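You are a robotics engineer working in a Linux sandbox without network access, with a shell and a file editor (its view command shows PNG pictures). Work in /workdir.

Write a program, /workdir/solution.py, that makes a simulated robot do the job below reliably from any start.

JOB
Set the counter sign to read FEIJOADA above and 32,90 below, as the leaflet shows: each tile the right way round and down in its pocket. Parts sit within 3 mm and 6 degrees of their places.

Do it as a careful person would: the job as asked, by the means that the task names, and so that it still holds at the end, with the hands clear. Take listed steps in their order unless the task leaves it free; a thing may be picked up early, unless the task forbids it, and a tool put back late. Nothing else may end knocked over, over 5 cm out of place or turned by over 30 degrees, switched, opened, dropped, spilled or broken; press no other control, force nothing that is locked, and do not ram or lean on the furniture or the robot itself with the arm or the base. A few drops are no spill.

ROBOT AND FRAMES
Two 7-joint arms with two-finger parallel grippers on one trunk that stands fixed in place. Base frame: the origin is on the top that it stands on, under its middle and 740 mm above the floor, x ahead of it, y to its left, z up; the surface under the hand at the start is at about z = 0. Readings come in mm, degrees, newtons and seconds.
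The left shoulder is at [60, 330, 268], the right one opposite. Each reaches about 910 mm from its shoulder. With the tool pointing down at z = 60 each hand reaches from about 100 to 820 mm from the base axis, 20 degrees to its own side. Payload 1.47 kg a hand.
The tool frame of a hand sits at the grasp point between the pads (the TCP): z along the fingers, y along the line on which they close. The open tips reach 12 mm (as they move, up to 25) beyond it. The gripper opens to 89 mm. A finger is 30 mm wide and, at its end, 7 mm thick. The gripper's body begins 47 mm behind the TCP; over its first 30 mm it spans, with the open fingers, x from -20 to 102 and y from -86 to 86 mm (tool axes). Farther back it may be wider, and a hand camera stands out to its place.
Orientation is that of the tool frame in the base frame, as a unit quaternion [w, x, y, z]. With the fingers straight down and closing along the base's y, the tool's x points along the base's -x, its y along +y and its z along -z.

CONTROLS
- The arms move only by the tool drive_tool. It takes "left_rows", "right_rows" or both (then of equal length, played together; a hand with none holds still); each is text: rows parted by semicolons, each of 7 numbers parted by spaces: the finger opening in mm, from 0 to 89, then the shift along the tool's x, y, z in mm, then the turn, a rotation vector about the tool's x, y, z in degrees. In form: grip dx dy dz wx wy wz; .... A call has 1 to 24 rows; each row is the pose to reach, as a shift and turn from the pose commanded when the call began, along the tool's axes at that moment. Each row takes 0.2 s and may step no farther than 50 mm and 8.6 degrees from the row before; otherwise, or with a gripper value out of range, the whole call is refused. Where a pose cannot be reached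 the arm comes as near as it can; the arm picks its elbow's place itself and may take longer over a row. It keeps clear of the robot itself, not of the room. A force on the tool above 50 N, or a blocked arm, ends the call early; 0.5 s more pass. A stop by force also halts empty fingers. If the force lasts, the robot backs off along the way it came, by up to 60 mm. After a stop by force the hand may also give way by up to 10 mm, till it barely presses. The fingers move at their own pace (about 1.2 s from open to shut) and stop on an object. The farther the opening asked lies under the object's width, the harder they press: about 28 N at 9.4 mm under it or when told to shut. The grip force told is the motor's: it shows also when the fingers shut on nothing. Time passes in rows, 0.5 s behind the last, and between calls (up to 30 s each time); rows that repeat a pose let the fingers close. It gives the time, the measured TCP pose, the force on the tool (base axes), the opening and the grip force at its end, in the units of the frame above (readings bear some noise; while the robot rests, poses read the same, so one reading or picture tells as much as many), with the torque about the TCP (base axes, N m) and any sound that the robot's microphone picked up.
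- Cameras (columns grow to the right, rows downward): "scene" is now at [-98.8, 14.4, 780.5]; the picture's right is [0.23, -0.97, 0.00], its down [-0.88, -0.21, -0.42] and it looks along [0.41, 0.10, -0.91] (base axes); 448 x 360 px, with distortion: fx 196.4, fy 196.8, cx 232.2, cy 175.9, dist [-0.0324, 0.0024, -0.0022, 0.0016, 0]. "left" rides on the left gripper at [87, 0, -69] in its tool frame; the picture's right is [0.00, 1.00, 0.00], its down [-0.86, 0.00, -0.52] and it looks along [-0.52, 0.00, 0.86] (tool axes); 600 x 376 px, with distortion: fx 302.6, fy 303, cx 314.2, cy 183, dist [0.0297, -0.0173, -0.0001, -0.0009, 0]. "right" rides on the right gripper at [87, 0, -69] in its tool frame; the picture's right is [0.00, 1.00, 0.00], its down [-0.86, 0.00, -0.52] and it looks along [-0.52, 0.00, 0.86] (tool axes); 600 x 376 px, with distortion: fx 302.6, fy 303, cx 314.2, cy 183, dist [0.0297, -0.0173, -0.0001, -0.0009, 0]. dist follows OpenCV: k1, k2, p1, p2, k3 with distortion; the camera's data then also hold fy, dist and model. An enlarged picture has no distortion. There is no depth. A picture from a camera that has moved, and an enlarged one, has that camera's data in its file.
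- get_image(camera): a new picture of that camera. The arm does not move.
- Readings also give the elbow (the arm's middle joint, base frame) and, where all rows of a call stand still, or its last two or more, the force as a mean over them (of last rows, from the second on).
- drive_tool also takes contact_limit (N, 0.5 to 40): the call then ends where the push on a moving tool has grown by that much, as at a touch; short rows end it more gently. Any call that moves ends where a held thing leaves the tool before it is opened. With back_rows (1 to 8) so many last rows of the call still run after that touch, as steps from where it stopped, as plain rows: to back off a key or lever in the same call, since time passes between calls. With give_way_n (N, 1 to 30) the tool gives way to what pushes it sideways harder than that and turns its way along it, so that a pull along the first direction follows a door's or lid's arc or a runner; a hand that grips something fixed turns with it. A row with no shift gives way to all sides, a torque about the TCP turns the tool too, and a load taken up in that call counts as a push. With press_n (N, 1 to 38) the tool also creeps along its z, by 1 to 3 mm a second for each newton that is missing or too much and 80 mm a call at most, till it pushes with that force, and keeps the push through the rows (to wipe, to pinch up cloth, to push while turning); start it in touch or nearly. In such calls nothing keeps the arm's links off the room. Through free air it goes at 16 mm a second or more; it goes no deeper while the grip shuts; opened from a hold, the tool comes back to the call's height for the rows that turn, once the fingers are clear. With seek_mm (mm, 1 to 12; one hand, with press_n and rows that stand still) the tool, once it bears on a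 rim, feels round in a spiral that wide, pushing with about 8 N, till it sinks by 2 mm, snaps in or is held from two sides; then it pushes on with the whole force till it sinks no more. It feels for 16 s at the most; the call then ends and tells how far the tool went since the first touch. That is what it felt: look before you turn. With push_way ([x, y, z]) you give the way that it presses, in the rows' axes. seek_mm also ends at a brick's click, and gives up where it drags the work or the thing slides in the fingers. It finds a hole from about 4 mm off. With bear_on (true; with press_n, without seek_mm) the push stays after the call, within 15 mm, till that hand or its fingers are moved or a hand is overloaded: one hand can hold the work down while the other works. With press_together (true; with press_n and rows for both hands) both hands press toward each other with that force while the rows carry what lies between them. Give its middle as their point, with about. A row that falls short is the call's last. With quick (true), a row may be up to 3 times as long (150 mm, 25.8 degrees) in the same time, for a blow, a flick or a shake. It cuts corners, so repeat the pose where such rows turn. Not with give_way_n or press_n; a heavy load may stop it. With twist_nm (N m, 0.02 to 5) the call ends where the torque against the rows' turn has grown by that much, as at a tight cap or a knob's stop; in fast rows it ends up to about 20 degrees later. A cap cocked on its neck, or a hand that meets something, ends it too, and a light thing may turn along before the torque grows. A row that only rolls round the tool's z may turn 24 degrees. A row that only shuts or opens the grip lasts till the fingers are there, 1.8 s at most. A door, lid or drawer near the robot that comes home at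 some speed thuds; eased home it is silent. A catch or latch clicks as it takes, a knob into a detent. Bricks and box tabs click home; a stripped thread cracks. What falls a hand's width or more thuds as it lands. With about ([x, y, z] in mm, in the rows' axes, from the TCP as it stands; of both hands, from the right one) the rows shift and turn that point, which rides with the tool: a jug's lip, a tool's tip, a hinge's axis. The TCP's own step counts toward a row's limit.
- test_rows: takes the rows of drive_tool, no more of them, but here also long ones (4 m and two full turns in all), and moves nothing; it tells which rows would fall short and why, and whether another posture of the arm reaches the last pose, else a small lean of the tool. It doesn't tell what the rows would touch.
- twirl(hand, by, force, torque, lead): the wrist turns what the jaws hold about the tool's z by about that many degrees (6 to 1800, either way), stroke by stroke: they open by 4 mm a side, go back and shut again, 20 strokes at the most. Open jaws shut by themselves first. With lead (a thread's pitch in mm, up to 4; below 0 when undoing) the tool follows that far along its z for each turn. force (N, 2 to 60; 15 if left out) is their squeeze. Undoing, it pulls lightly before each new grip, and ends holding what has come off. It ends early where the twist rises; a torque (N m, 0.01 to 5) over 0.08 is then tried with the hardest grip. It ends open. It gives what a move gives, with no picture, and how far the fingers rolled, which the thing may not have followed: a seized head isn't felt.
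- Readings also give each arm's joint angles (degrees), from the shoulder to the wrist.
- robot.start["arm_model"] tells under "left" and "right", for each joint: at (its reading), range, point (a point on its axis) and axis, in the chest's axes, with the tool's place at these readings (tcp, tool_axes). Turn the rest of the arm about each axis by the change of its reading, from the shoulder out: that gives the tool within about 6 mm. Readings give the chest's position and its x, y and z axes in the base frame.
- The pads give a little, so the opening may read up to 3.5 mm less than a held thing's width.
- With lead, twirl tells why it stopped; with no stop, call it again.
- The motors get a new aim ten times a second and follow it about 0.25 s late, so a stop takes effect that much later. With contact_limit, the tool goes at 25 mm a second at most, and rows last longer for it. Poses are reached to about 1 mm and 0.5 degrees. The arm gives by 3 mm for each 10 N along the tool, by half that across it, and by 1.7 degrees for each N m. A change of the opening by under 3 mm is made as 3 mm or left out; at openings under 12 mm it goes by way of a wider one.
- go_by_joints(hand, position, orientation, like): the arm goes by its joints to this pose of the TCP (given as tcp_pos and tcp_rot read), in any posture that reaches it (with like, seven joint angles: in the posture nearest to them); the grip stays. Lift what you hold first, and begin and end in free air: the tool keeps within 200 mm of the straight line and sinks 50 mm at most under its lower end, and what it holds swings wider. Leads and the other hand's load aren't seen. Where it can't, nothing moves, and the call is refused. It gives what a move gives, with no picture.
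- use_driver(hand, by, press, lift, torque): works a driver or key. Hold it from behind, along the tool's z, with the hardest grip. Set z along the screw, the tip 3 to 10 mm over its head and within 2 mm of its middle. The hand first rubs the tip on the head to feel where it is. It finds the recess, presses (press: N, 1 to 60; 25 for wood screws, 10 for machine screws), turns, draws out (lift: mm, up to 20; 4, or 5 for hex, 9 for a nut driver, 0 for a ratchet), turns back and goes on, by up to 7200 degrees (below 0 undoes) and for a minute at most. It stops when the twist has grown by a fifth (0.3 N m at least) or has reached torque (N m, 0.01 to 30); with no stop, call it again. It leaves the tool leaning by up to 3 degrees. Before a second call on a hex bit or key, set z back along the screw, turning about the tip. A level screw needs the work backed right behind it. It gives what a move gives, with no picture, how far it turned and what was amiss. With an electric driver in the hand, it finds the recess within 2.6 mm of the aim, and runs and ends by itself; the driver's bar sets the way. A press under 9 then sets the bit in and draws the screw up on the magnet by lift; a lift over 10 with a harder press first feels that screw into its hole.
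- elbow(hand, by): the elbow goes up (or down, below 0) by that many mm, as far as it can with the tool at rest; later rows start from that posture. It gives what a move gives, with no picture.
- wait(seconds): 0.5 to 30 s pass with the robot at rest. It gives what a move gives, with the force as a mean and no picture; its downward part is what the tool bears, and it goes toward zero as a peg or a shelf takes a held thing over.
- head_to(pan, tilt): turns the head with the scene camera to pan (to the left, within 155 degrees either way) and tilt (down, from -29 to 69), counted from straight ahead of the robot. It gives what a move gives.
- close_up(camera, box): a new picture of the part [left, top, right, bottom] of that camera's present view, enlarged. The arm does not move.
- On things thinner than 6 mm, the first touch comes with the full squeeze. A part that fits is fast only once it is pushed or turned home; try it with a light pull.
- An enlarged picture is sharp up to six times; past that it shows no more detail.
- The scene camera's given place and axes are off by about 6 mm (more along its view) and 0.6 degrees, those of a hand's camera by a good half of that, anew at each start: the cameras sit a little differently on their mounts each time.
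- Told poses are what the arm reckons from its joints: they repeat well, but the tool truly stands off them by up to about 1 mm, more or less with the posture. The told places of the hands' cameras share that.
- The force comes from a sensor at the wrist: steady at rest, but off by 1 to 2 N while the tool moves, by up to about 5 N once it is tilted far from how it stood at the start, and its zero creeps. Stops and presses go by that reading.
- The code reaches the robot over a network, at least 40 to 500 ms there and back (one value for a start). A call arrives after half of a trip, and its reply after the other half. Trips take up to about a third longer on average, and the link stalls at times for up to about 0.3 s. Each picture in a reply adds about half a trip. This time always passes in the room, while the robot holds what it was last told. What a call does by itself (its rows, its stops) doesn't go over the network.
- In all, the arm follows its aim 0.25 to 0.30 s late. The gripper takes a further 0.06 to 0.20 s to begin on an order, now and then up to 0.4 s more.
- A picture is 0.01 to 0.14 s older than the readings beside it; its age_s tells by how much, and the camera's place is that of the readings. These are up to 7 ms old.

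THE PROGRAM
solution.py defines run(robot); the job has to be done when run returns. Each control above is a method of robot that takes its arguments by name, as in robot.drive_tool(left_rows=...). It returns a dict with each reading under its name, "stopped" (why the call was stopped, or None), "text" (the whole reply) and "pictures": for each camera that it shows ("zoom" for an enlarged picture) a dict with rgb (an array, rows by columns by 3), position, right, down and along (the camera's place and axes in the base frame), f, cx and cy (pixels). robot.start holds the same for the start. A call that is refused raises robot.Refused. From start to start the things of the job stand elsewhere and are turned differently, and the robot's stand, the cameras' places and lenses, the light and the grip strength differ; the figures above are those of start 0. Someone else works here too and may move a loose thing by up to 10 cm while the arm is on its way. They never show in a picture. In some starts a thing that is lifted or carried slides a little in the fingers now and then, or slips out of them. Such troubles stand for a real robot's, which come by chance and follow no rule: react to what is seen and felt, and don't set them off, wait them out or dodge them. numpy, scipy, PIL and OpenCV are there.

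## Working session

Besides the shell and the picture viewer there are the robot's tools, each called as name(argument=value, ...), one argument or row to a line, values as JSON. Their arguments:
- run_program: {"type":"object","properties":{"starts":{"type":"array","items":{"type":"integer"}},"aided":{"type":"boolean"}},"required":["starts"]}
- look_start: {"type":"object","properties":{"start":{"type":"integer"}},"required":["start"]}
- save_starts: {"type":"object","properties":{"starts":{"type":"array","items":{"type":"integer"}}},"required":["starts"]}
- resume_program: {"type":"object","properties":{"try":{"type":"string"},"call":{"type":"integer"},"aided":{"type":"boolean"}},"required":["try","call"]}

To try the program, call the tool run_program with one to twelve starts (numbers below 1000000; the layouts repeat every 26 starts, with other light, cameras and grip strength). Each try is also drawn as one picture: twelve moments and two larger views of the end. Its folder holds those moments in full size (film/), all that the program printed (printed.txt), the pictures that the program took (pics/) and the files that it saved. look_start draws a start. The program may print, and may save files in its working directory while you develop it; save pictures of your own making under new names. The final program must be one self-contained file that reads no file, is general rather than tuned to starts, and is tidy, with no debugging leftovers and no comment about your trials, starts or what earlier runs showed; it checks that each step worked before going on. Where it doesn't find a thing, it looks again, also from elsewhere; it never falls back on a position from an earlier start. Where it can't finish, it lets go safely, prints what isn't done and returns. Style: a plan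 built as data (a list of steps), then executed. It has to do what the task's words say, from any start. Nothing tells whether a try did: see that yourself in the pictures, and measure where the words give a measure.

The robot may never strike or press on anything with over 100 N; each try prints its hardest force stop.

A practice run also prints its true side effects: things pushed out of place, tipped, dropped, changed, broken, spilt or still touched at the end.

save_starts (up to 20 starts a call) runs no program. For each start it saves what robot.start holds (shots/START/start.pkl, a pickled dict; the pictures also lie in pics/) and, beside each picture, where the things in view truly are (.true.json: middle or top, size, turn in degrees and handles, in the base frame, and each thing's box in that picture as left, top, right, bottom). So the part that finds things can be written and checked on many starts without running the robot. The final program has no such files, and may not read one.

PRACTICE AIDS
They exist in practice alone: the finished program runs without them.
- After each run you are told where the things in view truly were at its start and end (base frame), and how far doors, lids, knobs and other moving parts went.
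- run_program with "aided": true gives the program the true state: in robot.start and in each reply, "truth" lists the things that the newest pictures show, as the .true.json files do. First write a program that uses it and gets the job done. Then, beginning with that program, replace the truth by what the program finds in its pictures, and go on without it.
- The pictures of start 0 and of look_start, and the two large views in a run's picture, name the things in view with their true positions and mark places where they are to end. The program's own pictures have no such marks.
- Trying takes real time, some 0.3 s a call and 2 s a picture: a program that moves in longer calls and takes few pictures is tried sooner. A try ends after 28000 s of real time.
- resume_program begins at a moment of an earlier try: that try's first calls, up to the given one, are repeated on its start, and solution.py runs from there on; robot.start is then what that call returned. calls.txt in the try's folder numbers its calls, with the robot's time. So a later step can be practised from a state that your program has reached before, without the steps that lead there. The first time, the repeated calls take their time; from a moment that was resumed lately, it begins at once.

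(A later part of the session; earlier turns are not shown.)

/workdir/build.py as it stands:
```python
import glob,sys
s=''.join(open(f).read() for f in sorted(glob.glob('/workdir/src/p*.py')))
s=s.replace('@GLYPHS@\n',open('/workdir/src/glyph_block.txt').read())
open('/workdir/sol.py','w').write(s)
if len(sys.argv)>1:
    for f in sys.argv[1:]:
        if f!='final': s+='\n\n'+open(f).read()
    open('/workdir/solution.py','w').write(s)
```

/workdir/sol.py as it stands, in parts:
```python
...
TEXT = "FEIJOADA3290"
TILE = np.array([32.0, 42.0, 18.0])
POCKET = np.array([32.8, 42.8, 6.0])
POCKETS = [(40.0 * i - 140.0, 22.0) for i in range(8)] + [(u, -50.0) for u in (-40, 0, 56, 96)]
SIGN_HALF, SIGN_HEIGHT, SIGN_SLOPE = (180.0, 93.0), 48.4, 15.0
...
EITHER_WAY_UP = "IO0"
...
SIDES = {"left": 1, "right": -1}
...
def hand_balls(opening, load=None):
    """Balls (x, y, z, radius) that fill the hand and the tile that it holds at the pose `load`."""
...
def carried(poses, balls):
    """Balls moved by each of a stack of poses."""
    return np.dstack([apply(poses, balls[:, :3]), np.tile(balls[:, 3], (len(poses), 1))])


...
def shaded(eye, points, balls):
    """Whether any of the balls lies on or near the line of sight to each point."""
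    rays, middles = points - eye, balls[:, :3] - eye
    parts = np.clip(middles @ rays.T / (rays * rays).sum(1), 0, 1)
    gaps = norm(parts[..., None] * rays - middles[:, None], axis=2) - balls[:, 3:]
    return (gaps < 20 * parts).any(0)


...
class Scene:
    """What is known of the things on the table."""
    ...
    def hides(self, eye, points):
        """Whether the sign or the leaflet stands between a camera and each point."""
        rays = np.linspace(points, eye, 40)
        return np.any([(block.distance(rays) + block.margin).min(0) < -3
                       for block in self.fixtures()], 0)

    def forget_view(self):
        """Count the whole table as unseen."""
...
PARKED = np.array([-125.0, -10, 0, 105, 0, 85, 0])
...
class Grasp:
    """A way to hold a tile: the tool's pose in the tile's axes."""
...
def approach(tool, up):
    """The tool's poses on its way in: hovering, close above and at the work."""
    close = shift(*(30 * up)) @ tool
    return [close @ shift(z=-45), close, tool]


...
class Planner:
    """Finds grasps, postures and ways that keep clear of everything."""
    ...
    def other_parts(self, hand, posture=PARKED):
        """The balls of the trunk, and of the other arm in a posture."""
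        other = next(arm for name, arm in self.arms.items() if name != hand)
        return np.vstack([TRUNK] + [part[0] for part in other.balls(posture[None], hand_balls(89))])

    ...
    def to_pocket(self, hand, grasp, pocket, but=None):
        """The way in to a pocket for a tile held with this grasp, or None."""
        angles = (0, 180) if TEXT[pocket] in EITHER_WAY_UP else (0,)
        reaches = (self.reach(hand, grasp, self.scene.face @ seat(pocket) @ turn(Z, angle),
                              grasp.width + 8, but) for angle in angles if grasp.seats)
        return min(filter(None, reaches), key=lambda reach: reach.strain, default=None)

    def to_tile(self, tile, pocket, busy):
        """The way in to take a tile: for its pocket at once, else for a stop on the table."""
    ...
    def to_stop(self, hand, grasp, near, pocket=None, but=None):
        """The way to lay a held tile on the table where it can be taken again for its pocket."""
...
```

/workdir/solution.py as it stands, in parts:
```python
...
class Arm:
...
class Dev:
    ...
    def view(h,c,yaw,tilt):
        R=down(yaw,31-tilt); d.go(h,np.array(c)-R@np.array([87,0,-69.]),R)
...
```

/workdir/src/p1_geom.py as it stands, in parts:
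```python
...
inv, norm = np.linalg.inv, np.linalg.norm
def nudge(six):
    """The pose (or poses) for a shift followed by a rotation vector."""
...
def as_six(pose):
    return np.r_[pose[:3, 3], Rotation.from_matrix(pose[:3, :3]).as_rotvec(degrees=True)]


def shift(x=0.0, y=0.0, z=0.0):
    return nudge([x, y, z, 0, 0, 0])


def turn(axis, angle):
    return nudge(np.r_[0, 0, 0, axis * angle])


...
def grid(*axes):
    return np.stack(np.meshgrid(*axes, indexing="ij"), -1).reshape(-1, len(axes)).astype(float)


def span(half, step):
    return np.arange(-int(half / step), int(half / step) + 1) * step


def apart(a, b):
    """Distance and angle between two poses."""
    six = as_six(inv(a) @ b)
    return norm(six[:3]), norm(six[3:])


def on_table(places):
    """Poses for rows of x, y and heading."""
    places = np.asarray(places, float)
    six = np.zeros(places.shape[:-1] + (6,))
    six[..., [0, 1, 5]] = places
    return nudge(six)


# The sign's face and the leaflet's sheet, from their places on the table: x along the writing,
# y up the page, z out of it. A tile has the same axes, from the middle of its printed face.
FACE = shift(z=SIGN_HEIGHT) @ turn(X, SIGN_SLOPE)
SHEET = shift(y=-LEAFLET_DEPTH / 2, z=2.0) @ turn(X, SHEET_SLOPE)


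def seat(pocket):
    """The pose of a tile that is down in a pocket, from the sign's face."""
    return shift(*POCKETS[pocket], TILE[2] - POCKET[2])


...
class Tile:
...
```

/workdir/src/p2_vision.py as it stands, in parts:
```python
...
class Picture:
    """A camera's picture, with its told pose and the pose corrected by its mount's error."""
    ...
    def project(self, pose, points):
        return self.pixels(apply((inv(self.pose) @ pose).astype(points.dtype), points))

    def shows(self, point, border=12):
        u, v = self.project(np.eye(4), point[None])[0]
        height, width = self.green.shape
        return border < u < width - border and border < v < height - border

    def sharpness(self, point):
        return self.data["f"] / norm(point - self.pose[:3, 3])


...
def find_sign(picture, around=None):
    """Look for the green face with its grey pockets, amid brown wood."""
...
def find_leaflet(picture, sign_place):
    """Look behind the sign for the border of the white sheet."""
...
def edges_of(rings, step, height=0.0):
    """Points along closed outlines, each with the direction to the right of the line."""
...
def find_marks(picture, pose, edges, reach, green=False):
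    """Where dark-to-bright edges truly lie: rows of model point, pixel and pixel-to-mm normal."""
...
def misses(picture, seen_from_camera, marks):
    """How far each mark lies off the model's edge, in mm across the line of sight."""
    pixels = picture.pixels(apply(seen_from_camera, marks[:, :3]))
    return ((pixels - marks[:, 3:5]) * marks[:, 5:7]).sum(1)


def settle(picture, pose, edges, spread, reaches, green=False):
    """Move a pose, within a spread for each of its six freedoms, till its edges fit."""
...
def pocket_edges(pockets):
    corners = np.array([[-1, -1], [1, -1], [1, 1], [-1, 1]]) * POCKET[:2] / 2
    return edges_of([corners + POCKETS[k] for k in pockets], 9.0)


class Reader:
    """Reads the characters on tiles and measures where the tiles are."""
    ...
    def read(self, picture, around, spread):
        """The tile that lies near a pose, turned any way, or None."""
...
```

```bash
cd /workdir; cat > src/p5_hands.py <<'EOF'
# ------------------------------------------------------------------------------ moving


class Setback(Exception):
    """A step did not go as planned."""


class Body:
    """The robot's controls and its latest readings."""

    def __init__(self, robot):
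        self.robot, self.reading = robot, dict(robot.start)
        self.orders = {hand: 89.0 for hand in SIDES}        # the openings last asked for
        self.mounts = {camera: np.zeros(6) for camera in (*SIDES, "scene")}

    def call(self, control, **arguments):
        try:
            reply = getattr(self.robot, control)(**arguments)
        except self.robot.Refused as why:
            raise Setback(f"{control} was refused: {why}") from why
        self.reading.update(reply)
        return reply

    def pose(self, hand):
        pose = shift(*self.reading[f"{hand}_tcp_pos"])
        pose[:3, :3] = Rotation.from_quat(np.roll(self.reading[f"{hand}_tcp_rot"], -1)).as_matrix()
        return pose

    def posture(self, hand):
        return np.array(self.reading[f"{hand}_joint angles"])

    def gap(self, hand):
        return self.reading[f"{hand}_finger_gap"]

    def picture(self, camera):
        data = self.call("get_image", camera=camera)["pictures"][camera]
        return Picture(data, camera, self.mounts[camera])

    def rows(self, hand, sixes):
        return {f"{hand}_rows": "; ".join(
            " ".join(f"{value:.2f}" for value in (self.orders[hand], *six)) for six in sixes)}

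    def rows_through(self, hand, poses, stride):
        sixes = [np.zeros(6)]
        for pose in poses:
            six = as_six(inv(self.pose(hand)) @ pose)
            step = six - sixes[-1]
            count = int(max(norm(step[:3]) / stride, norm(step[3:]) / 6)) + 1
            sixes += list(np.linspace(sixes[-1], six, count + 1)[1:])
        return self.rows(hand, sixes[1:])

    def can_drive(self, hand, poses):
        reply = self.call("test_rows", **self.rows_through(hand, poses, 20))
        return "short by" not in reply["text"]

    def drive(self, hand, poses, stride=20, **options):
        """Go straight through the poses; tells why the move was stopped, or None."""
        return self.call("drive_tool", **self.rows_through(hand, poses, stride),
                         **options)["stopped"]

    def stay(self, hand, count=1, **options):
        return self.call("drive_tool", **self.rows(hand, np.zeros((count, 6))),
                         **options)["stopped"]

    def grip(self, hand, opening):
        if opening != self.orders[hand]:
            self.orders[hand] = opening
            self.stay(hand)

    def swing(self, hand, posture, pose):
        turned = np.roll(Rotation.from_matrix(pose[:3, :3]).as_quat(), 1)
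        return self.call("go_by_joints", hand=hand, position=pose[:3, 3].tolist(),
                         orientation=turned.tolist(), like=posture.tolist())["stopped"]


EOF
cat > src/p6_job.py <<'EOF'
# ------------------------------------------------------------------------------ the job


def note(*words):
    print(*words)


class Job:
    """The steps of the job. Each one checks its own result."""

    def __init__(self, robot):
        self.body, self.scene, self.reader = Body(robot), Scene(), Reader()
        self.arms = {hand: Arm(robot.start, hand) for hand in SIDES}
        self.planner = Planner(self.arms, self.scene)
        self.busy = "left"          # the hand in use; the other one is parked
        self.held = None            # the tile in that hand, and its grasp
        self.hint = None            # where a tile was last lost

    # Getting about.

    def balls(self, hand):
        load = self.held[1].load if self.held and hand == self.busy else None
        return hand_balls(self.body.gap(hand), load)

    def check_hold(self):
        if self.held and self.body.gap(self.busy) < self.held[1].width - 4:
            glyph, self.held = self.held[0].glyph, None
            self.lose(self.body.pose(self.busy)[:3, 3])
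            raise Setback(f"the {glyph} slipped out of the fingers")

    def lose(self, place):
        self.hint = place
        self.scene.forget_view()

    def move(self, hand, goal):
        """Take an arm to a posture by a clear way."""
        arm, other = self.arms[hand], next(name for name in SIDES if name != hand)
        refused = []
        for _ in range(6):
            if abs(self.body.posture(hand) - goal).max() < 1.5:
                return
            way = self.planner.way(hand, self.body.posture(hand), goal, self.balls(hand),
                                   self.body.posture(other), refused)
            if way is None:
                break
            for posture in way:
                before = self.body.posture(hand)
                try:
                    stopped = self.body.swing(hand, posture, arm.tool(posture))
                except Setback as why:
                    stopped = why
                self.check_hold()
                if stopped:
                    note("   move:", stopped, before, posture.round())
                    refused.append(np.array([before, posture]))
                    break
            else:
                return
        raise Setback(f"the {hand} arm found no clear way")

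    def travel(self, hand, posture):
        """Take an arm to a posture, with the other arm parked."""
        if hand != self.busy:
            self.move(self.busy, PARKED)
            self.busy = hand
        self.move(hand, posture)

    def hover(self, reach):
        """Go to where a reach begins, and make sure that the arm can follow it."""
        try:
            self.travel(reach.hand, reach.posture)
            if not self.body.can_drive(reach.hand, reach.poses[1:]):
                raise Setback("the arm can't go in this way: " + self.body.reading["text"])
        except Setback:
            self.planner.barred.append((reach.hand, reach.poses[-1]))
            raise

    def back_out(self, up):
        self.body.drive(self.busy, approach(self.body.pose(self.busy), up)[1::-1])

    # Looking.

    def take_in(self, picture):
        """Note the loose tiles that a picture shows, and which part of the table it shows."""
        scene, eye, hand = self.scene, picture.pose[:3, 3], picture.camera
        seats = np.array([(scene.face @ seat(k))[:3, 3] for k in scene.seated]).reshape(-1, 3)

        def on_the_table(spot):
            return picture.sharpness(spot) > 0.45 and not scene.hides(eye, spot[None])[0]

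        def on_the_sign(spot):
            return picture.sharpness(spot) > 0.45 and (norm(seats - spot, axis=1) > 15).all()

        found = self.reader.tiles(picture, shift(*eye[:2], TILE[2]), (420, 420), on_the_table)
        found += self.reader.tiles(picture, scene.face @ shift(z=15), np.add(SIGN_HALF, 20),
                                   on_the_sign, (9, 9, 4, 8, 8, 30))
        for tile in found:
            near = [old for old in scene.tiles if norm(old.place - tile.place) < 22]
            if all(tile.sharpness > min(0.8 * old.sharpness, 1.0) for old in near):
                scene.tiles = [old for old in scene.tiles if old not in near and (
                    old.glyph != tile.glyph or TEXT.count(tile.glyph) > 1)] + [tile]
        fingers = carried(self.body.pose(hand)[None], self.balls(hand))[0]
        shading = np.vstack([self.planner.other_parts(hand),
                             fingers[norm(fingers[:, :3] - eye, axis=1) > 70]])
        points = scene.unseen
        scene.unseen = points[~picture.shows(points, 25) | scene.hides(eye, points)
                              | shaded(eye, points, shading)
                              | (norm(points - eye, axis=1) > min(480, 1.7 * eye[2]))]
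        return found

    def look_down(self, point, heading=None, hands=None):
        """A picture of a point from above, by the first hand that can take one, or None."""
        for hand in hands or sorted(SIDES, key=lambda name: name != self.busy):
            posture = self.planner.view(hand, point, heading)
            if posture is not None:
                try:
                    self.travel(hand, posture)
                except Setback as why:
                    print(why)
                    continue
                return self.body.picture(hand)
        return None

    def find(self, glyph):
        """A loose tile with this character; the table is searched till one shows."""
        scene = self.scene
        for _ in range(30):
            tiles = [tile for tile in scene.tiles if tile.glyph == glyph]
            if tiles or len(scene.unseen) == 0:
                break
            near = scene.face[:3, 3] if self.hint is None else self.hint
            points = scene.unseen
            weights = np.exp(-norm(points - near, axis=1) / (300 if self.hint is None else 60))
            point = points[np.argmax((norm(points[:, None] - points, axis=2) < 130) @ weights)]
            picture = self.look_down(point)
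            note("   search", glyph, point, len(points))
            if picture:
                self.take_in(picture)
            scene.unseen = scene.unseen[norm(scene.unseen - point, axis=1) > 45]
        self.hint = None
        if not tiles:
            scene.forget_view()
            raise LookupError(f"no tile {glyph} is to be seen")
        return tiles[0]

    def sign_marks(self, picture, face, spread):
        """The sign's face as a picture shows it, and the edges of its empty pockets there."""
        edges = pocket_edges(set(range(len(POCKETS))) - self.scene.seated)
        face = settle(picture, face, edges, spread, (4, 2.5, 1.5), green=True)
        marks = find_marks(picture, face, edges, 1.5, green=True)
        off = misses(picture, inv(picture.pose) @ face, marks)
        return face, marks[abs(off) < 0.8]

    def measure_sign(self, picture):
        """Bring the sign's pose up to date from a close picture."""
        face, marks = self.sign_marks(picture, self.scene.face, (1, 1, 0.7, 0.1, 0.1, 0.25))
        note("   sign", as_six(inv(self.scene.face) @ face).round(2), len(marks))
        return face if len(marks) >= 8 else None

    def measure_grasp(self, picture):
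        """The grasp that the hand truly has on its tile."""
        tile, grasp = self.held
        tool = self.body.pose(self.busy)
        frame = tool @ nudge([0, 0, 20, 0, 0, 0])
        slides = nudge(grid(span(10, 2), [0], span(10, 2), [0], span(30, 6), [0]))
        poses = frame @ slides @ inv(frame) @ tool @ grasp.load
        scores = self.reader.scores(picture, poses)[:, self.reader.names.index(tile.glyph)]
        pose = tool @ grasp.load if scores[len(scores) // 2] > scores.max() - 0.12 else poses[
            scores.argmax()]
        pose = settle(picture, pose, self.reader.edges[tile.glyph], (3, 1, 1.5, 0.3, 1.5, 0.3),
                      (2.5, 1.5, 1.0))
        score = self.reader.score(picture, tile.glyph, pose)
        note("   held", as_six(inv(tool @ grasp.load) @ pose).round(2), round(score, 2))
        return Grasp(inv(pose) @ tool, grasp.width, grasp.opening, grasp.seats and score > 0.8)

    def is_seated(self, picture, face, pocket):
        glyph, place = TEXT[pocket], face @ seat(pocket)
        pose = settle(picture, place, self.reader.edges[glyph], (3, 3, 3, 4, 4, 6), (3, 2, 1.2))
        six, score = as_six(inv(place) @ pose), self.reader.score(picture, glyph, pose)
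        note("   seated", glyph, six.round(1), round(score, 2))
        return score > 0.8 and norm(six[:3]) < 2.5 and norm(six[3:]) < 5

    # Handling a tile.

    def take(self, pocket):
        """Look at the tile from close by, and grip it."""
        body, scene, glyph = self.body, self.scene, TEXT[pocket]
        for _ in range(5):
            tile = self.find(glyph)
            reach = self.planner.to_tile(tile, pocket, self.busy)
            if reach is None:
                raise LookupError(f"the {glyph} is out of reach")
            hand, grasp = reach.hand, reach.grasp
            note("  take", glyph, hand, tile.place.round(), "cost", grasp.cost, grasp.width,
                 reach.posture.round())
            self.hover(reach)
            body.grip(hand, grasp.opening)
            found = self.take_in(body.picture(hand))
            if tile in scene.tiles:
                scene.tiles.remove(tile)
                self.lose(tile.place)
            angles = (0, 180) if glyph in EITHER_WAY_UP else (0,)
            for seen, angle in itertools.product(found, angles):
                pose = seen.pose @ turn(Z, angle)
                if seen.glyph == glyph and np.less(apart(pose, tile.pose), (20, 12)).all():
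                    seen.pose = pose
                    reach = self.planner.reach(hand, grasp, pose, grasp.opening, seen)
                    if reach:
                        return self.grip_tile(seen, reach)
        raise Setback(f"the {glyph} was not where it had been seen")

    def go_in(self, reach):
        """Go down a reach as far as it is free; tells how far the tool stays off its end."""
        _, close, end = reach.poses
        stopped = (self.body.drive(reach.hand, [close], contact_limit=8)
                   or self.body.drive(reach.hand, [end], contact_limit=8))
        note("   in", stopped, as_six(inv(end) @ self.body.pose(reach.hand)).round(1))
        self.check_hold()
        return apart(end, self.body.pose(reach.hand))[0]

    def grip_tile(self, tile, reach):
        body, hand, grasp = self.body, reach.hand, reach.grasp
        gripped = self.go_in(reach) < 3
        if gripped:
            body.grip(hand, grasp.width - 12)
            gripped = abs(body.gap(hand) - grasp.width) < 3.5
        if gripped:
            self.scene.tiles.remove(tile)
            self.held = tile, grasp
        else:
            body.grip(hand, grasp.opening)
        self.back_out(tile.pose[:3, 2])
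        self.check_hold()
        if not gripped:
            raise Setback(f"the fingers did not get hold of the {tile.glyph}")

    def let_go(self, opening, up):
        self.held = None
        self.body.grip(self.busy, opening)
        self.back_out(up)

    def lay_down(self, pocket=None):
        """Put the held tile on a free part of the table."""
        hand, (tile, grasp) = self.busy, self.held
        near = self.body.pose(hand)[:3, 3]
        reach = (self.planner.to_stop(hand, grasp, near, pocket)
                 or self.planner.to_stop(hand, grasp, near))
        if reach is None:
            raise Setback("there is no free place on the table")
        note("  lay", reach.target[:3, 3].round(), reach.posture.round())
        self.hover(reach)
        reach.grasp = self.measure_grasp(self.body.picture(hand))
        if self.go_in(reach) > 6:
            self.planner.barred.append((hand, reach.poses[-1]))
            self.back_out(Z)
            raise Setback("something lies where the tile was to go")
        self.scene.tiles.append(Tile(tile.glyph, reach.target))
        self.let_go(grasp.opening, Z)

    def insert(self, pocket, reach):
        """Measure tile and pocket in one picture, feel the tile in, let go and look."""
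        body, hand = self.body, self.busy
        note("  insert", reach.posture.round())
        self.hover(reach)
        picture = body.picture(hand)
        grasp, face = self.measure_grasp(picture), self.measure_sign(picture)
        self.held = self.held[0], grasp
        if face is None:
            self.locate_sign()
            raise Setback("the sign was not where it had been seen")
        if not grasp.seats:
            raise Setback("the tile does not lie well in the fingers")
        up = face[:3, 2]
        tool = face @ inv(self.scene.face) @ reach.target @ grasp.pose
        above = [shift(*(height * up)) @ tool for height in (30, POCKET[2] + 3)]
        stopped = body.drive(hand, above[:1], contact_limit=8) or body.drive(
            hand, above[1:], contact_limit=8)
        note("   above", stopped, as_six(inv(above[1]) @ body.pose(hand)).round(1))
        self.check_hold()
        if not stopped:
            stopped = body.stay(hand, 4, press_n=10, seek_mm=3,
                                push_way=(-up @ tool[:3, :3]).round(4).tolist())
            self.check_hold()
        off = (body.pose(hand)[:3, 3] - tool[:3, 3]) @ face[:3, :3]
        note("   seek", stopped, off.round(1), body.reading["clock"])
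        if off[2] > 3.2:
            self.back_out(up)
            raise Setback("the tile did not go down into its pocket")
        self.let_go(grasp.width + 8, up)
        picture = body.picture(hand)
        if self.is_seated(picture, face, pocket):
            self.scene.seated.add(pocket)
        else:
            self.lose(tool[:3, 3])
            self.take_in(picture)
            raise Setback("the tile does not sit in its pocket")

    def locate_sign(self):
        pass

    # The steps.

    def clear_view(self):
        """Lift both hands above everything, and swing them out of the head camera's way."""
        for hand in SIDES:
            pose = self.body.pose(hand)
            x, _, z = pose[:3, 3]
            self.body.drive(hand, [shift(min(400 - x, 0), 0, max(380 - z, 0)) @ pose], stride=40)
        for hand in SIDES:
            self.move(hand, PARKED)
        return True

    def survey(self):
        """Find the sign and the leaflet with the head camera."""
        for pan in (0, 25, -25):
            self.body.call("head_to", pan=pan, tilt=65)
            picture = self.body.picture("scene")
            sign, score = find_sign(picture)
            if score > 0.6:
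                leaflet, _ = find_leaflet(picture, sign)
                self.scene.face, self.scene.leaflet = on_table(sign) @ FACE, on_table(leaflet)
                self.scene.forget_view()
                return True
        return False

    def calibrate(self, hand):
        """Look at the sign from three sides to learn how a hand's camera truly sits."""
        scene, views = self.scene, []
        for heading in (90, 180, 270):
            picture = self.look_down(scene.face[:3, 3], heading, [hand])
            if picture:
                sign, _ = find_sign(picture, place_of(scene.face @ inv(FACE)))
                _, marks = self.sign_marks(picture, on_table(sign) @ FACE, (6, 6, 6, 1, 1, 1))
                if len(marks) > 40:
                    views.append((picture, marks))
        if len(views) < 2:
            return False
        sign, mount = fit_mount(views, sign)
        note("calibrated", hand, sign.round(2), mount.round(2), [len(m) for _, m in views])
        moved = on_table(sign) @ FACE
        scene.leaflet = shift(*(moved[:3, 3] - scene.face[:3, 3])) @ scene.leaflet
        scene.face, self.body.mounts[hand] = moved, mount
        for picture, _ in views:
            self.take_in(Picture(picture.data, hand, mount))
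        return True

    def set_tile(self, pocket):
        """Bring the right tile into a pocket, trying anew after each setback."""
        for _ in range(14):
            if pocket in self.scene.seated:
                return True
            try:
                if not self.held:
                    self.take(pocket)
                reach = self.planner.to_pocket(self.busy, self.held[1], pocket)
                if reach:
                    self.insert(pocket, reach)
                else:
                    self.lay_down(pocket)
            except Setback as why:
                print(f"{TEXT[pocket]}: {why}")
            except LookupError as why:
                print(why)
                break
        return pocket in self.scene.seated

    def withdraw(self):
        self.move(self.busy, PARKED)
        return True


def run(robot):
    job = Job(robot)
    plan = [(job.clear_view,), (job.survey,), (job.calibrate, "right"), (job.calibrate, "left")]
    plan += [(job.set_tile, pocket) for pocket in range(len(TEXT))]
    plan += [(job.withdraw,)]
    for step, *arguments in plan:
        if not step(*arguments):
            print("not done:", step.__name__, arguments)
EOF
python3 - <<'EOF'
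s=open('/workdir/src/p2_vision.py').read()
s=s.replace('''    def shows(self, point, border=12):
        u, v = self.project(np.eye(4), point[None])[0]
        height, width = self.green.shape
        return border < u < width - border and border < v < height - border
''','''    def shows(self, points, border):
        pixels = self.project(np.eye(4), points)
        return ((pixels > border) & (pixels + border < self.green.shape[::-1])).all(1)
''')
s=s.replace('''    return edges_of([corners + POCKETS[k] for k in pockets], 9.0)
''','''    return edges_of([corners + POCKETS[k] for k in pockets], 7.0)


def fit_mount(views, sign):
    """The sign's place and the error of a camera's mount, from pictures and their marks."""
    spread = np.r_[[3.5] * 3, [0.35] * 3, ([0.4] * 3 + [0.06] * 3) * len(views)]

    def errors(values):
        face, (mount, *wobbles) = on_table(values[:3]) @ FACE, nudge(values[3:].reshape(-1, 6))
        off = np.concatenate([misses(picture, inv(picture.told @ mount @ wobble) @ face, marks)
                              for (picture, marks), wobble in zip(views, wobbles)])
        return np.r_[off / 0.4, values[3:] / spread]

    values = least_squares(errors, np.r_[sign, 0 * spread], max_nfev=20).x
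    return values[:3], values[3:9]
''')
open('/workdir/src/p2_vision.py','w').write(s)
s=open('/workdir/src/p1_geom.py').read()
s=s.replace('''    return nudge(six)


# The sign''','''    return nudge(six)


def place_of(pose):
    return np.r_[pose[:2, 3], np.degrees(np.arctan2(pose[1, 0], pose[0, 0]))]


# The sign''')
open('/workdir/src/p1_geom.py','w').write(s)
EOF
python3 build.py final; python3 -c "import sol"; wc -l solution.py
```

```text
1327 solution.py
```

run_program(
  starts=[16],
)

```text
start 16: the program ran to its end; ended at 2087 s after 1411 calls; force stops 0; side effects: placa tile12 is still touched; picture: runs/011_start16/film.png
truly, at the start (base frame, mm): letter f tile middle [408.0, -266.0, 9.0], turned -8.0 degrees; letter e tile middle [295.0, -188.0, 9.0], turned 58.0 degrees; letter i tile middle [418.0, 368.0, 9.0], turned 106.0 degrees; letter j tile middle [321.0, 309.0, 9.0], turned 97.0 degrees; letter o tile middle [441.0, -99.0, 9.0], turned -34.0 degrees; letter a tile middle [261.0, 352.0, 9.0], turned -180.0 degrees; letter d tile middle [458.0, -333.0, 9.0], turned -115.0 degrees; letter a tile middle [279.0, -425.0, 9.0], turned 137.0 degrees; figure three tile middle [157.0, 223.0, 9.0], turned 118.0 degrees; figure two tile middle [257.0, -314.0, 9.0], turned 79.0 degrees; figure nine tile middle [163.0, -224.0, 9.0], turned -106.0 degrees; figure zero tile middle [391.0, 500.0, 9.0], turned -92.0 degrees; sign leaflet middle [597.0, 38.0, 133.0], turned -95.0 degrees; counter sign middle [306.0, 50.0, 36.0], turned -90.0 degrees; letter r tile middle [420.0, 300.0, 9.0], turned -93.0 degrees
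truly, at the end (base frame, mm): letter f tile middle [132.0, 50.0, 9.0], turned -1.0 degrees; letter e tile middle [328.0, 150.0, 56.0], turned -90.0 degrees; letter i tile middle [493.0, 410.0, 9.0], turned 0.0 degrees; letter j tile middle [336.0, 296.0, 9.0], turned 42.0 degrees; letter o tile middle [441.0, -99.0, 9.0], turned -34.0 degrees; letter a tile middle [130.0, -70.0, 9.0], turned 0.0 degrees; letter d tile middle [331.0, -51.0, 57.0], turned -89.0 degrees; letter a tile middle [370.0, -230.0, 9.0], turned 0.0 degrees; figure three tile middle [369.0, -350.0, 9.0], turned 45.0 degrees; figure two tile middle [488.0, -269.0, 9.0], turned 0.0 degrees; figure nine tile middle [292.0, -190.0, 9.0], turned 1.0 degrees; figure zero tile middle [-184.0, 679.0, 343.0], turned 125.0 degrees
 sign [ 0.3   2.55 -1.37  0.01  0.1   0.42] 104
0: the tile does not lie well in the fingers
  lay [410. 490.  18.] [-26.  -9.   0. 149.   4.  34. -30.]
   held [ 0.66  0.95  2.25  0.05 -1.95  0.01] 0.62
   in None [ 0.2  0.3 -0.3 -0.1 -0.   0.2]
  take 0 left [410. 490.  18.] cost 0.0 42.0 [-25.  -5.  -0. 144.  -0.  40. -25.]
   in None [-0.4 -0.3  0.4  0.2 -0.1  0.2]
  insert [ 71.  -5.  -0. 142. -22.  41.  -3.]
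   held [ 0.13 -0.96 -0.58  0.1   3.19  0.07] 0.7
   sign [ 0.33  2.84 -0.9   0.01  0.06  0.47] 103
0: the tile does not lie well in the fingers
  lay [410. 490.  18.] [-26.  -7.   0. 148.   2.  37. -28.]
   held [-0.03  0.7   0.07 -0.01 -0.31 -0.03] 0.64
   in None [ 0.5 -0.7 -0.   0.4 -0.2  0.1]
  take 0 left [410. 490.  18.] cost 0.0 42.0 [-25.  -5.  -0. 144.  -0.  40. -25.]
   in None [ 0.2  0.3 -0.1 -0.  -0.3 -0. ]
  insert [ 71.  -5.  -0. 142. -22.  41.  -3.]
   held [-0.75 -0.86 -2.16  0.02  5.37 -0.01] 0.71
   sign [ 0.31  2.94 -0.85 -0.01  0.08  0.45] 101
0: the tile does not lie well in the fingers
  lay [410. 490.  18.] [-26.  -9.   0. 150.   4.  34. -29.]
   held [ 0.78  0.68  1.15 -0.   -1.98 -0.03] 0.62
   in None [-0.4 -0.1  0.3  0.   0.  -0.1]
  take 0 left [410. 490.  18.] cost 0.0 42.0 [-25.  -5.  -0. 144.  -0.  40. -25.]
   in None [-0.3  0.3  0.1 -0.  -0.1  0.1]
  insert [ 71.  -5.  -0. 142. -22.  41.  -3.]
   held [-5.970e+00 -2.200e-01 -6.780e+00  1.000e-02  1.018e+01 -0.000e+00] 0.71
   sign [ 0.3   2.74 -0.66 -0.05  0.08  0.43] 103
0: the tile does not lie well in the fingers
  lay [410. 490.  18.] [-26. -12.  -0. 153.   9.  30. -34.]
   held [ 3.6  -0.31  5.33  0.07 -5.27  0.02] 0.61
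   in None [ 0.4  0.5 -0.4 -0.1 -0.3 -0.2]
  take 0 left [410. 490.  18.] cost 0.0 42.0 [-25.  -5.  -0. 144.  -0.  40. -25.]
   in None [ 0.1  0.2  0.1  0.2 -0.1  0. ]
  insert [ 71.  -5.  -0. 142. -22.  41.  -3.]
   held [ 0.49 -1.19 -0.33  0.04  2.84  0.03] 0.71
   sign [ 0.53  2.82 -1.12  0.    0.07  0.44] 107
0: the tile does not lie well in the fingers
  lay [410. 490.  18.] [-26.  -7.   0. 147.   2.  37. -27.]
   held [-0.78  0.89 -0.03 -0.06 -0.08 -0.06] 0.65
   in None [ 0.1 -0.8 -0.1  0.2 -0.  -0.4]
  take 0 left [410. 490.  18.] cost 0.0 42.0 [-25.  -5.  -0. 144.  -0.  40. -25.]
   in None [ 0.1  0.   0.1  0.1 -0.2  0.1]
  insert [ 71.  -5.  -0. 142. -22.  41.  -3.]
   held [ 0.01 -1.08 -0.89  0.06  3.2   0.02] 0.7
   sign [ 0.44  2.83 -1.02 -0.04  0.08  0.47] 101
0: the tile does not lie well in the fingers
not done: set_tile [11]
```

```bash
cd /workdir; head -32 runs/011_start16/printed.txt | cut -c1-200; grep -c . runs/011_start16/printed.txt; ls runs/011_start16/pics | grep png | head -30 | tr '\n' ' '; cat > mont.py <<'EOF'
import sys,cv2,numpy as np
out=sys.argv[1]; fs=sys.argv[2:]
ims=[cv2.resize(cv2.imread(f),(600,376)) for f in fs]
for im,f in zip(ims,fs): cv2.putText(im,f.split('/')[-1],(5,15),0,.5,(0,255,255),1)
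while len(ims)%2: ims.append(ims[0]*0)
cv2.imwrite(out,np.vstack([np.hstack(ims[i:i+2]) for i in range(0,len(ims),2)]))
EOF
P=runs/011_start16/pics; python3 mont.py view/a.png $(ls $P/*.png | sed -n '11,14p')
```

```text
calibrated right [306.25  49.69 -89.82] [3.83 3.83 0.75 0.09 0.31 0.02] [229, 233, 227]
calibrated left [305.    50.11 -89.96] [ 0.67  3.84  1.4  -0.26 -0.24 -0.04] [233, 240, 233]
  take F left [ 408. -265.   18.] cost 0.0 42.0 [60. 53. -0. 58. -0. 69. 52.]
   in None [ 0.1  0.2  0.3  0.1 -0.1 -0. ]
  insert [ 35. -46.   1. 171. -12.  43. -47.]
   held [ 0.9  -1.09  0.51  0.13  2.67  0.1 ] 0.77
   sign [ 0.01 -0.58 -0.21 -0.01 -0.04 -0.27] 50
F: the tile does not lie well in the fingers
  lay [130.  50.  18.] [ 78. -26.   0. 164.  -4.  41.  81.]
   held [-0.99  0.89 -0.87  0.16 -0.02  0.2 ] 0.58
   in None [ 0.1 -0.4 -0.1 -0.  -0.  -0.3]
  take F left [130.  50.  18.] cost 0.0 42.0 [ 76. -25.  -0. 163.  -0.  42.  76.]
   in None [-0.1  0.1  0.1  0.1 -0.2  0.1]
  insert [ 35. -46.   1. 171. -12.  43. -47.]
   held [ 0.51 -1.36 -0.67  0.13  3.62  0.18] 0.8
   sign [-0.19  0.03 -0.07 -0.   -0.03 -0.02] 50
F: the tile does not lie well in the fingers
  lay [130.  50.  18.] [ 78. -26.   0. 164.  -5.  41.  82.]
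   held [-0.8   0.9   0.28  0.1  -1.03  0.11] 0.6
   in stopped in row 2 (left hand): the force on the tool changed by as much as was asked; the commanded pose now lies on the row's line, as far along as the tool got [-0.2  0.7 -0.4 -0.2 -0.2 -0.1]
  take F left [130.  50.  18.] cost 0.0 42.0 [ 76. -25.  -0. 163.  -0.  42.  76.]
   in None [ 0.2 -0.1  0.2  0.  -0.   0. ]
  insert [ 35. -46.   1. 171. -12.  43. -47.]
   held [ 0.48 -1.09 -0.55  0.17  3.83  0.22] 0.78
   sign [ 0.05  0.04 -0.16  0.   -0.02 -0.01] 50
F: the tile does not lie well in the fingers
  lay [130.  50.  18.] [ 78. -26.   1. 164.  -5.  41.  83.]
   held [-0.52  1.    0.21  0.08 -1.    0.08] 0.61
   in stopped in row 2 (left hand): the force on the tool changed by as much as was asked; the commanded pose now lies on the row's line, as far along as the tool got [-0.4 -0.2 -0.4 -0.2 -0.1 -0.1]
  take F left [130.  50.  18.] cost 0.0 42.0 [ 76. -25.  -0. 163.  -0.  42.  76.]
   in None [-0.5  0.4 -0.7 -0.  -0.2 -0.2]
  insert [ 35. -46.   1. 171. -12.  43. -47.]
695
000_left.png 000_right.png 000_scene.png 010_scene.png 015_right.png 017_right.png 020_right.png 027_left.png 030_left.png 032_left.png 037_left.png 046_left.png 049_left.png 058_left.png 066_left.png 070_left.png 078_left.png 087_left.png 090_left.png 098_left.png 1003_left.png 1005_left.png 1008_left.png 1010_left.png 1013_left.png 1016_left.png 1019_left.png 1021_left.png 1024_left.png 1026_left.png 
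```

View /workdir/view/a.png

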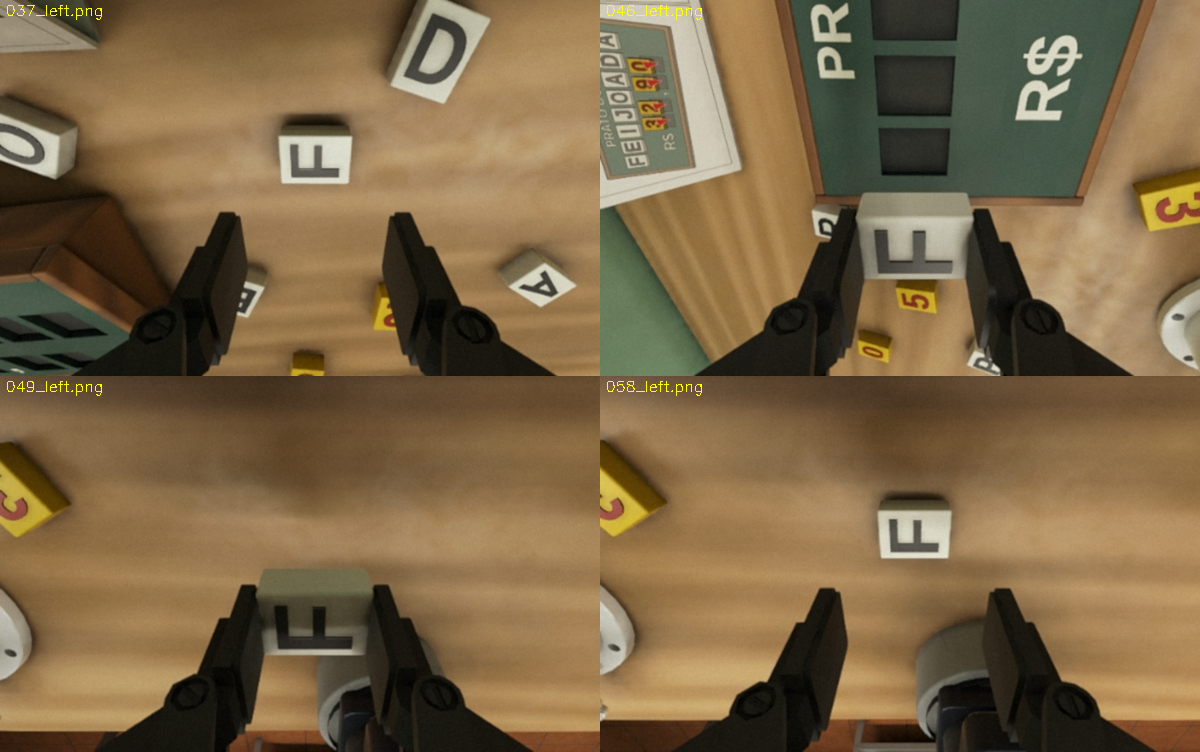

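```bash
cd /workdir; python3 - <<'EOF'
import cv2,numpy as np
P='runs/011_start16/pics/'
ims=[cv2.resize(cv2.imread(P+f)[180:295,235:395],None,fx=4,fy=4,interpolation=cv2.INTER_CUBIC) for f in ('046_left.png','049_left.png')]
im2=[cv2.resize(cv2.imread(P+f)[180:295,235:395],None,fx=4,fy=4,interpolation=cv2.INTER_CUBIC) for f in ('1019_left.png','1021_left.png')]
cv2.imwrite('view/a.png',np.vstack([np.hstack(ims),np.hstack(im2)]))
EOF
cat runs/011_start16/pics/046_left.json | head -c 900; grep -n "^ *46\|^ *45 \|^ *44 " runs/011_start16/calls.txt | cut -c1-300; cat glyphs.py | head -60
```

```text
{"position": [281.7, 103.5, 218.8], "right": [-0.9656, -0.0015, -0.2601], "down": [-0.1358, 0.8557, 0.4994], "along": [0.2218, 0.5176, -0.8265], "f": 302.6, "cx": 314.2, "cy": 183.0, "fy": 303.0, "dist": [0.0297, -0.0173, -0.0001, -0.0009, 0], "model": "radial", "age_s": 0.086}44:44 87.0 s go_by_joints
45:45 87.1 s test_rows
46:46 87.2 s get_image
460:460 630.4 s drive_tool
461:461 631.6 s go_by_joints
462:462 633.8 s go_by_joints
463:463 633.9 s test_rows
464:464 634.0 s get_image
465:465 636.6 s go_by_joints
466:466 637.7 s go_by_joints
467:467 637.7 s test_rows
468:468 637.8 s get_image
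469:469 639.9 s drive_tool
from meas1 import *
L=pickle.load(open('layouts.pkl','rb'))
src=[(p,0) for p in S if p['tag'].startswith('tilew') and p['tag']!='tilew 9']
src+=[(p,2) for p in pickle.load(open(L[2]['dir']+'/shots.pkl','rb')) if p['tag']=='tilew 9']
out={};ims=[];K=12
for p,s in src:
    n=p['tag'][-1].upper()
    t=min([t for t in L[s]['tiles'] if t[0]==n],key=lambda t:np.hypot(*(np.array(t[1:3])-p['position'][:2])))
    o=np.array([t[1],t[2],18.]); yaw=t[3]; sc=1
    for it in range(3):
        R=rot([0,0,1],yaw)
        u,v=np.meshgrid((np.arange(52*K)-26*K+.5)/K,-(np.arange(60*K)-30*K+.5)/K)
        m=proj(p,o+sc*(u[...,None]*R[:,0]+v[...,None]*R[:,1])).astype(np.float32)
        im=cv2.remap(p['rgb'],m[...,0],m[...,1],cv2.INTER_CUBIC); f=cv2.GaussianBlur(im.astype(np.float32),(0,0),1.5)
        ch=f[...,2] if n.isalpha() else f[...,1]-f[...,2]
        bg=np.median(ch[np.abs(u)>23]); fg=np.percentile(ch[(np.abs(u)<13)&(np.abs(v)<18)],80)
        cs,_=cv2.findContours((ch>(bg+fg)/2).astype(np.uint8),cv2.RETR_EXTERNAL,cv2.CHAIN_APPROX_NONE)
        (cx,cy),(w,h),a=cv2.minAreaRect(max(cs,key=cv2.contourArea))
        if a>45: a-=90; w,h=h,w
        o=o+sc*(R[:,0]*(cx-26*K+.5)/K-R[:,1]*(cy-30*K+.5)/K); yaw-=a; sc*=((w+1)/32+(h+1)/42)/2/K
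    G=f[...,1]; inner=(np.abs(u)<15.2)&(np.abs(v)<19.5)
    lo,hi=np.percentile(G[inner],5),np.percentile(G[inner],85)
    ink=(G<(lo+hi)/2)&inner
    bb=[u[ink].min(),u[ink].max(),v[ink].min(),v[ink].max()]
    cs,_=cv2.findContours(ink.astype(np.uint8),cv2.RETR_CCOMP,cv2.CHAIN_APPROX_NONE)
    polys=[cv2.approxPolyDP(c,.16*K,True)[:,0] for c in cs if cv2.contourArea(c)>K*K]
    out[n]=[np.c_[(q[:,0]-26*K+.5)/K,-(q[:,1]-30*K+.5)/K] for q in polys]
    print(n,round(w/K,1),round(h/K,1),round(sc,3),round(yaw-t[3],1),np.round(bb,1),'c',round((bb[0]+bb[1])/2,2),round((bb[2]+bb[3])/2,2),[len(q) for q in polys])
    cv2.polylines(im,polys,True,(0,255,0),2); ims.append(cv2.resize(im,None,fx=.35,fy=.35,interpolation=cv2.INTER_AREA))
pickle.dump(out,open('glyphs.pkl','wb'))
cv2.imwrite('view/a.png',np.vstack([np.hstack(ims[:7]),np.hstack(ims[7:])])[:,:,::-1])
```

View /workdir/view/a.png

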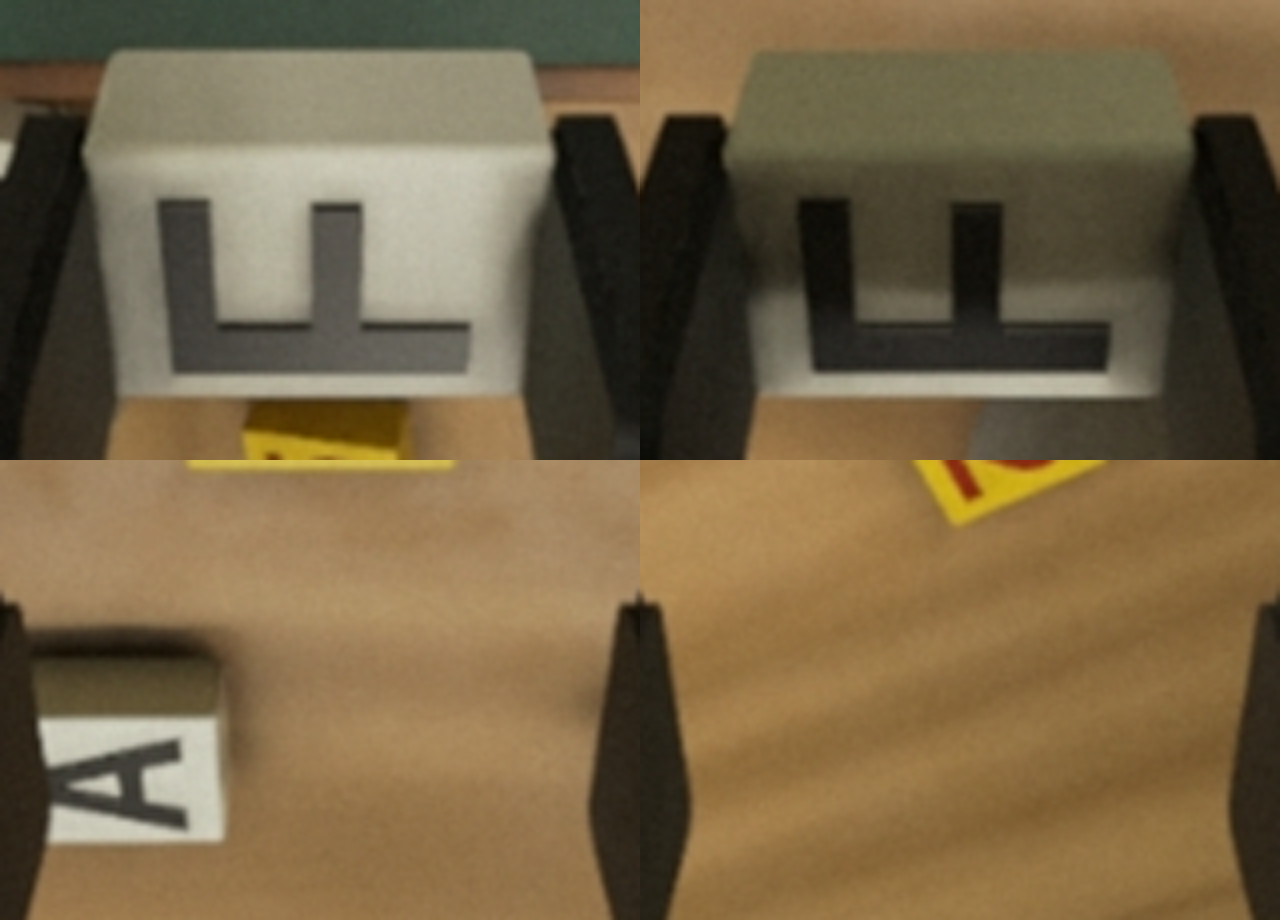

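```bash
cd /workdir; grep -n "seek\|above\|seated\|^not\|move:\|search" runs/011_start16/printed.txt | cut -c1-220 | head -50; grep -n "   sign" runs/011_start16/printed.txt | awk 'NR%4==1' | cut -c1-100
```

```text
66:not done: set_tile [0]
117:   above None [ 0.3 -0.3 -1.   0.   0.1  0.2]
118:   seek stopped in row 4 (left hand): it sank and bears again, or is held from two sides; the commanded pose is now the measured one [-1.1  0.9 -1. ] 353.5
119:   seated E [-1.3  1.1 -2.3 -0.7  1.3 -0.8] 0.98
122:not done: set_tile [1]
123:   search I [270.         -39.88866101  80.        ] 929
124:   search I [360.         260.11133899  18.        ] 785
188:not done: set_tile [2]
252:not done: set_tile [3]
254:not done: set_tile [4]
319:not done: set_tile [5]
328:   above None [ 0.2 -0.1  0.3 -0.1  0.2 -0.1]
329:   seek None [ 0.9  4.1 -1.3] 944.3
330:   seated D [ 1.2  2.9 -2.4 -0.1 -1.2  0.7] 0.97
333:not done: set_tile [6]
397:not done: set_tile [7]
461:not done: set_tile [8]
472:   search 2 [ 450.         -279.88866101   18.        ] 994
474:   search 2 [ 450.         -279.88866101   18.        ] 994
476:   search 2 [ 450.         -279.88866101   18.        ] 994
478:   search 2 [ 450.         -279.88866101   18.        ] 994
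481:   search 2 [ 450.         -279.88866101   18.        ] 994
483:   search 2 [ 450.         -279.88866101   18.        ] 994
485:   search 2 [ 450.         -279.88866101   18.        ] 994
487:   search 2 [ 450.         -279.88866101   18.        ] 994
489:   search 2 [ 450.         -279.88866101   18.        ] 994
492:   search 2 [ 450.         -279.88866101   18.        ] 994
494:   search 2 [ 450.         -279.88866101   18.        ] 994
496:   search 2 [ 450.         -279.88866101   18.        ] 994
498:   search 2 [ 450.         -279.88866101   18.        ] 994
500:   search 2 [ 450.         -279.88866101   18.        ] 994
503:   search 2 [ 450.         -279.88866101   18.        ] 994
505:   search 2 [ 450.         -279.88866101   18.        ] 994
507:   search 2 [ 450.         -279.88866101   18.        ] 994
509:   search 2 [ 450.         -279.88866101   18.        ] 994
511:   search 2 [ 450.         -279.88866101   18.        ] 994
514:   search 2 [ 450.         -279.88866101   18.        ] 994
516:   search 2 [ 450.         -279.88866101   18.        ] 994
518:   search 2 [ 450.         -279.88866101   18.        ] 994
520:   search 2 [ 450.         -279.88866101   18.        ] 994
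522:   search 2 [ 450.         -279.88866101   18.        ] 994
525:   search 2 [ 450.         -279.88866101   18.        ] 994
527:   search 2 [ 450.         -279.88866101   18.        ] 994
529:   search 2 [ 450.         -279.88866101   18.        ] 994
531:   search 2 [ 450.         -279.88866101   18.        ] 994
533:   search 2 [ 450.         -279.88866101   18.        ] 994
536:   search 2 [ 450.         -279.88866101   18.        ] 994
538:   search 2 [ 450.         -279.88866101   18.        ] 994
567:not done: set_tile [9]
631:not done: set_tile [10]
7:   sign [ 0.01 -0.58 -0.21 -0.01 -0.04 -0.27] 50
43:   sign [ 0.13  0.02 -0.26 -0.   -0.03 -0.01] 50
80:   sign [ 0.26  0.12  0.04  0.01 -0.01  0.04] 76
116:   sign [0.07 0.13 0.12 0.   0.01 0.02] 76
156:   sign [-0.96  0.73 -0.54  0.01 -0.06 -0.16] 90
193:   sign [-0.8   0.57  0.45  0.01 -0.2  -0.42] 116
229:   sign [-0.89  0.89 -0.29  0.02 -0.1  -0.2 ] 114
268:   sign [-0.11  1.57 -0.4  -0.05 -0.06 -0.14] 110
308:   sign [-0.19  1.74 -0.29 -0.05 -0.04 -0.1 ] 114
347:   sign [ 0.87  3.89 -0.82  0.04  0.04  0.58] 96
383:   sign [ 1.04  4.07 -1.12  0.06  0.02  0.58] 97
420:   sign [ 1.41  4.31 -1.22 -0.02  0.08  0.54] 108
456:   sign [ 0.86  4.27 -0.89 -0.03  0.04  0.59] 107
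565:   sign [ 0.92  4.36 -1.12 -0.04  0.1   0.58] 117
602:   sign [ 0.28  2.59 -1.13  0.02  0.09  0.5 ] 107
639:   sign [ 0.36  2.91 -1.11  0.    0.09  0.5 ] 102
675:   sign [ 0.3   2.74 -0.66 -0.05  0.08  0.43] 103
```

```bash
cd /workdir; sed -n '119,127p;252,256p;462,476p' runs/011_start16/printed.txt | cut -c1-220
```

```text
   seated E [-1.3  1.1 -2.3 -0.7  1.3 -0.8] 0.98
E: the tile does not sit in its pocket
the E is out of reach
not done: set_tile [1]
   search I [270.         -39.88866101  80.        ] 929
   search I [360.         260.11133899  18.        ] 785
  take I left [417. 369.  18.] cost 0.0 42.0 [ -6. -10.  -0. 149.  -0.  40. -81.]
   in None [ 0.1  0.4 -0.1  0.2  0.  -0.1]
  insert [ 46. -30.   2. 161. -16.  39. -31.]
not done: set_tile [3]
the O is out of reach
not done: set_tile [4]
  take A right [ 277. -426.   18.] cost 0.0 42.0 [-24. -39.   0. 172.   0.  47.  19.]
   in None [ 0.4  0.2 -0.4  0.   0.  -0.3]
  take 2 left [ 257. -314.   18.] cost 0.0 42.0 [ 73.  48.  -0.  66.  -0.  66. 152.]
   in None [-0.2 -0.1  0.8  0.4  0.3 -0. ]
  insert [ 62. -24.   3. 159. -20.  40. -10.]
   held [-0.44 -0.99  0.14  0.05  2.53 -0.01] 0.62
   sign [ 0.56  2.92 -0.98 -0.04  0.03  0.49] 119
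2: the tile does not lie well in the fingers
  lay [ 450. -270.   18.] [58. 60. -1. 45. -2. 73. 58.]
   held [-1.28  1.07 -0.93  0.04  0.5  -0.13] 0.64
   in None [ 0.7  0.3 -0.5 -0.1  0.1 -0.3]
  take 2 left [ 450. -270.   18.] cost 0.0 42.0 [57. 65. -0. 36. -0. 79. 57.]
   search 2 [ 450.         -279.88866101   18.        ] 994
  take 2 left [ 452. -270.   18.] cost 0.0 42.0 [57. 66. -0. 34. -0. 80. 57.]
   search 2 [ 450.         -279.88866101   18.        ] 994
  take 2 left [ 452. -270.   18.] cost 0.0 42.0 [57. 67. -0. 33. -0. 80. 56.]
   search 2 [ 450.         -279.88866101   18.        ] 994
```

save_starts(
  starts=[16],
)

```text
shots/16: start.pkl, pics/000_scene.true.json, pics/000_right.true.json, pics/000_left.true.json
```

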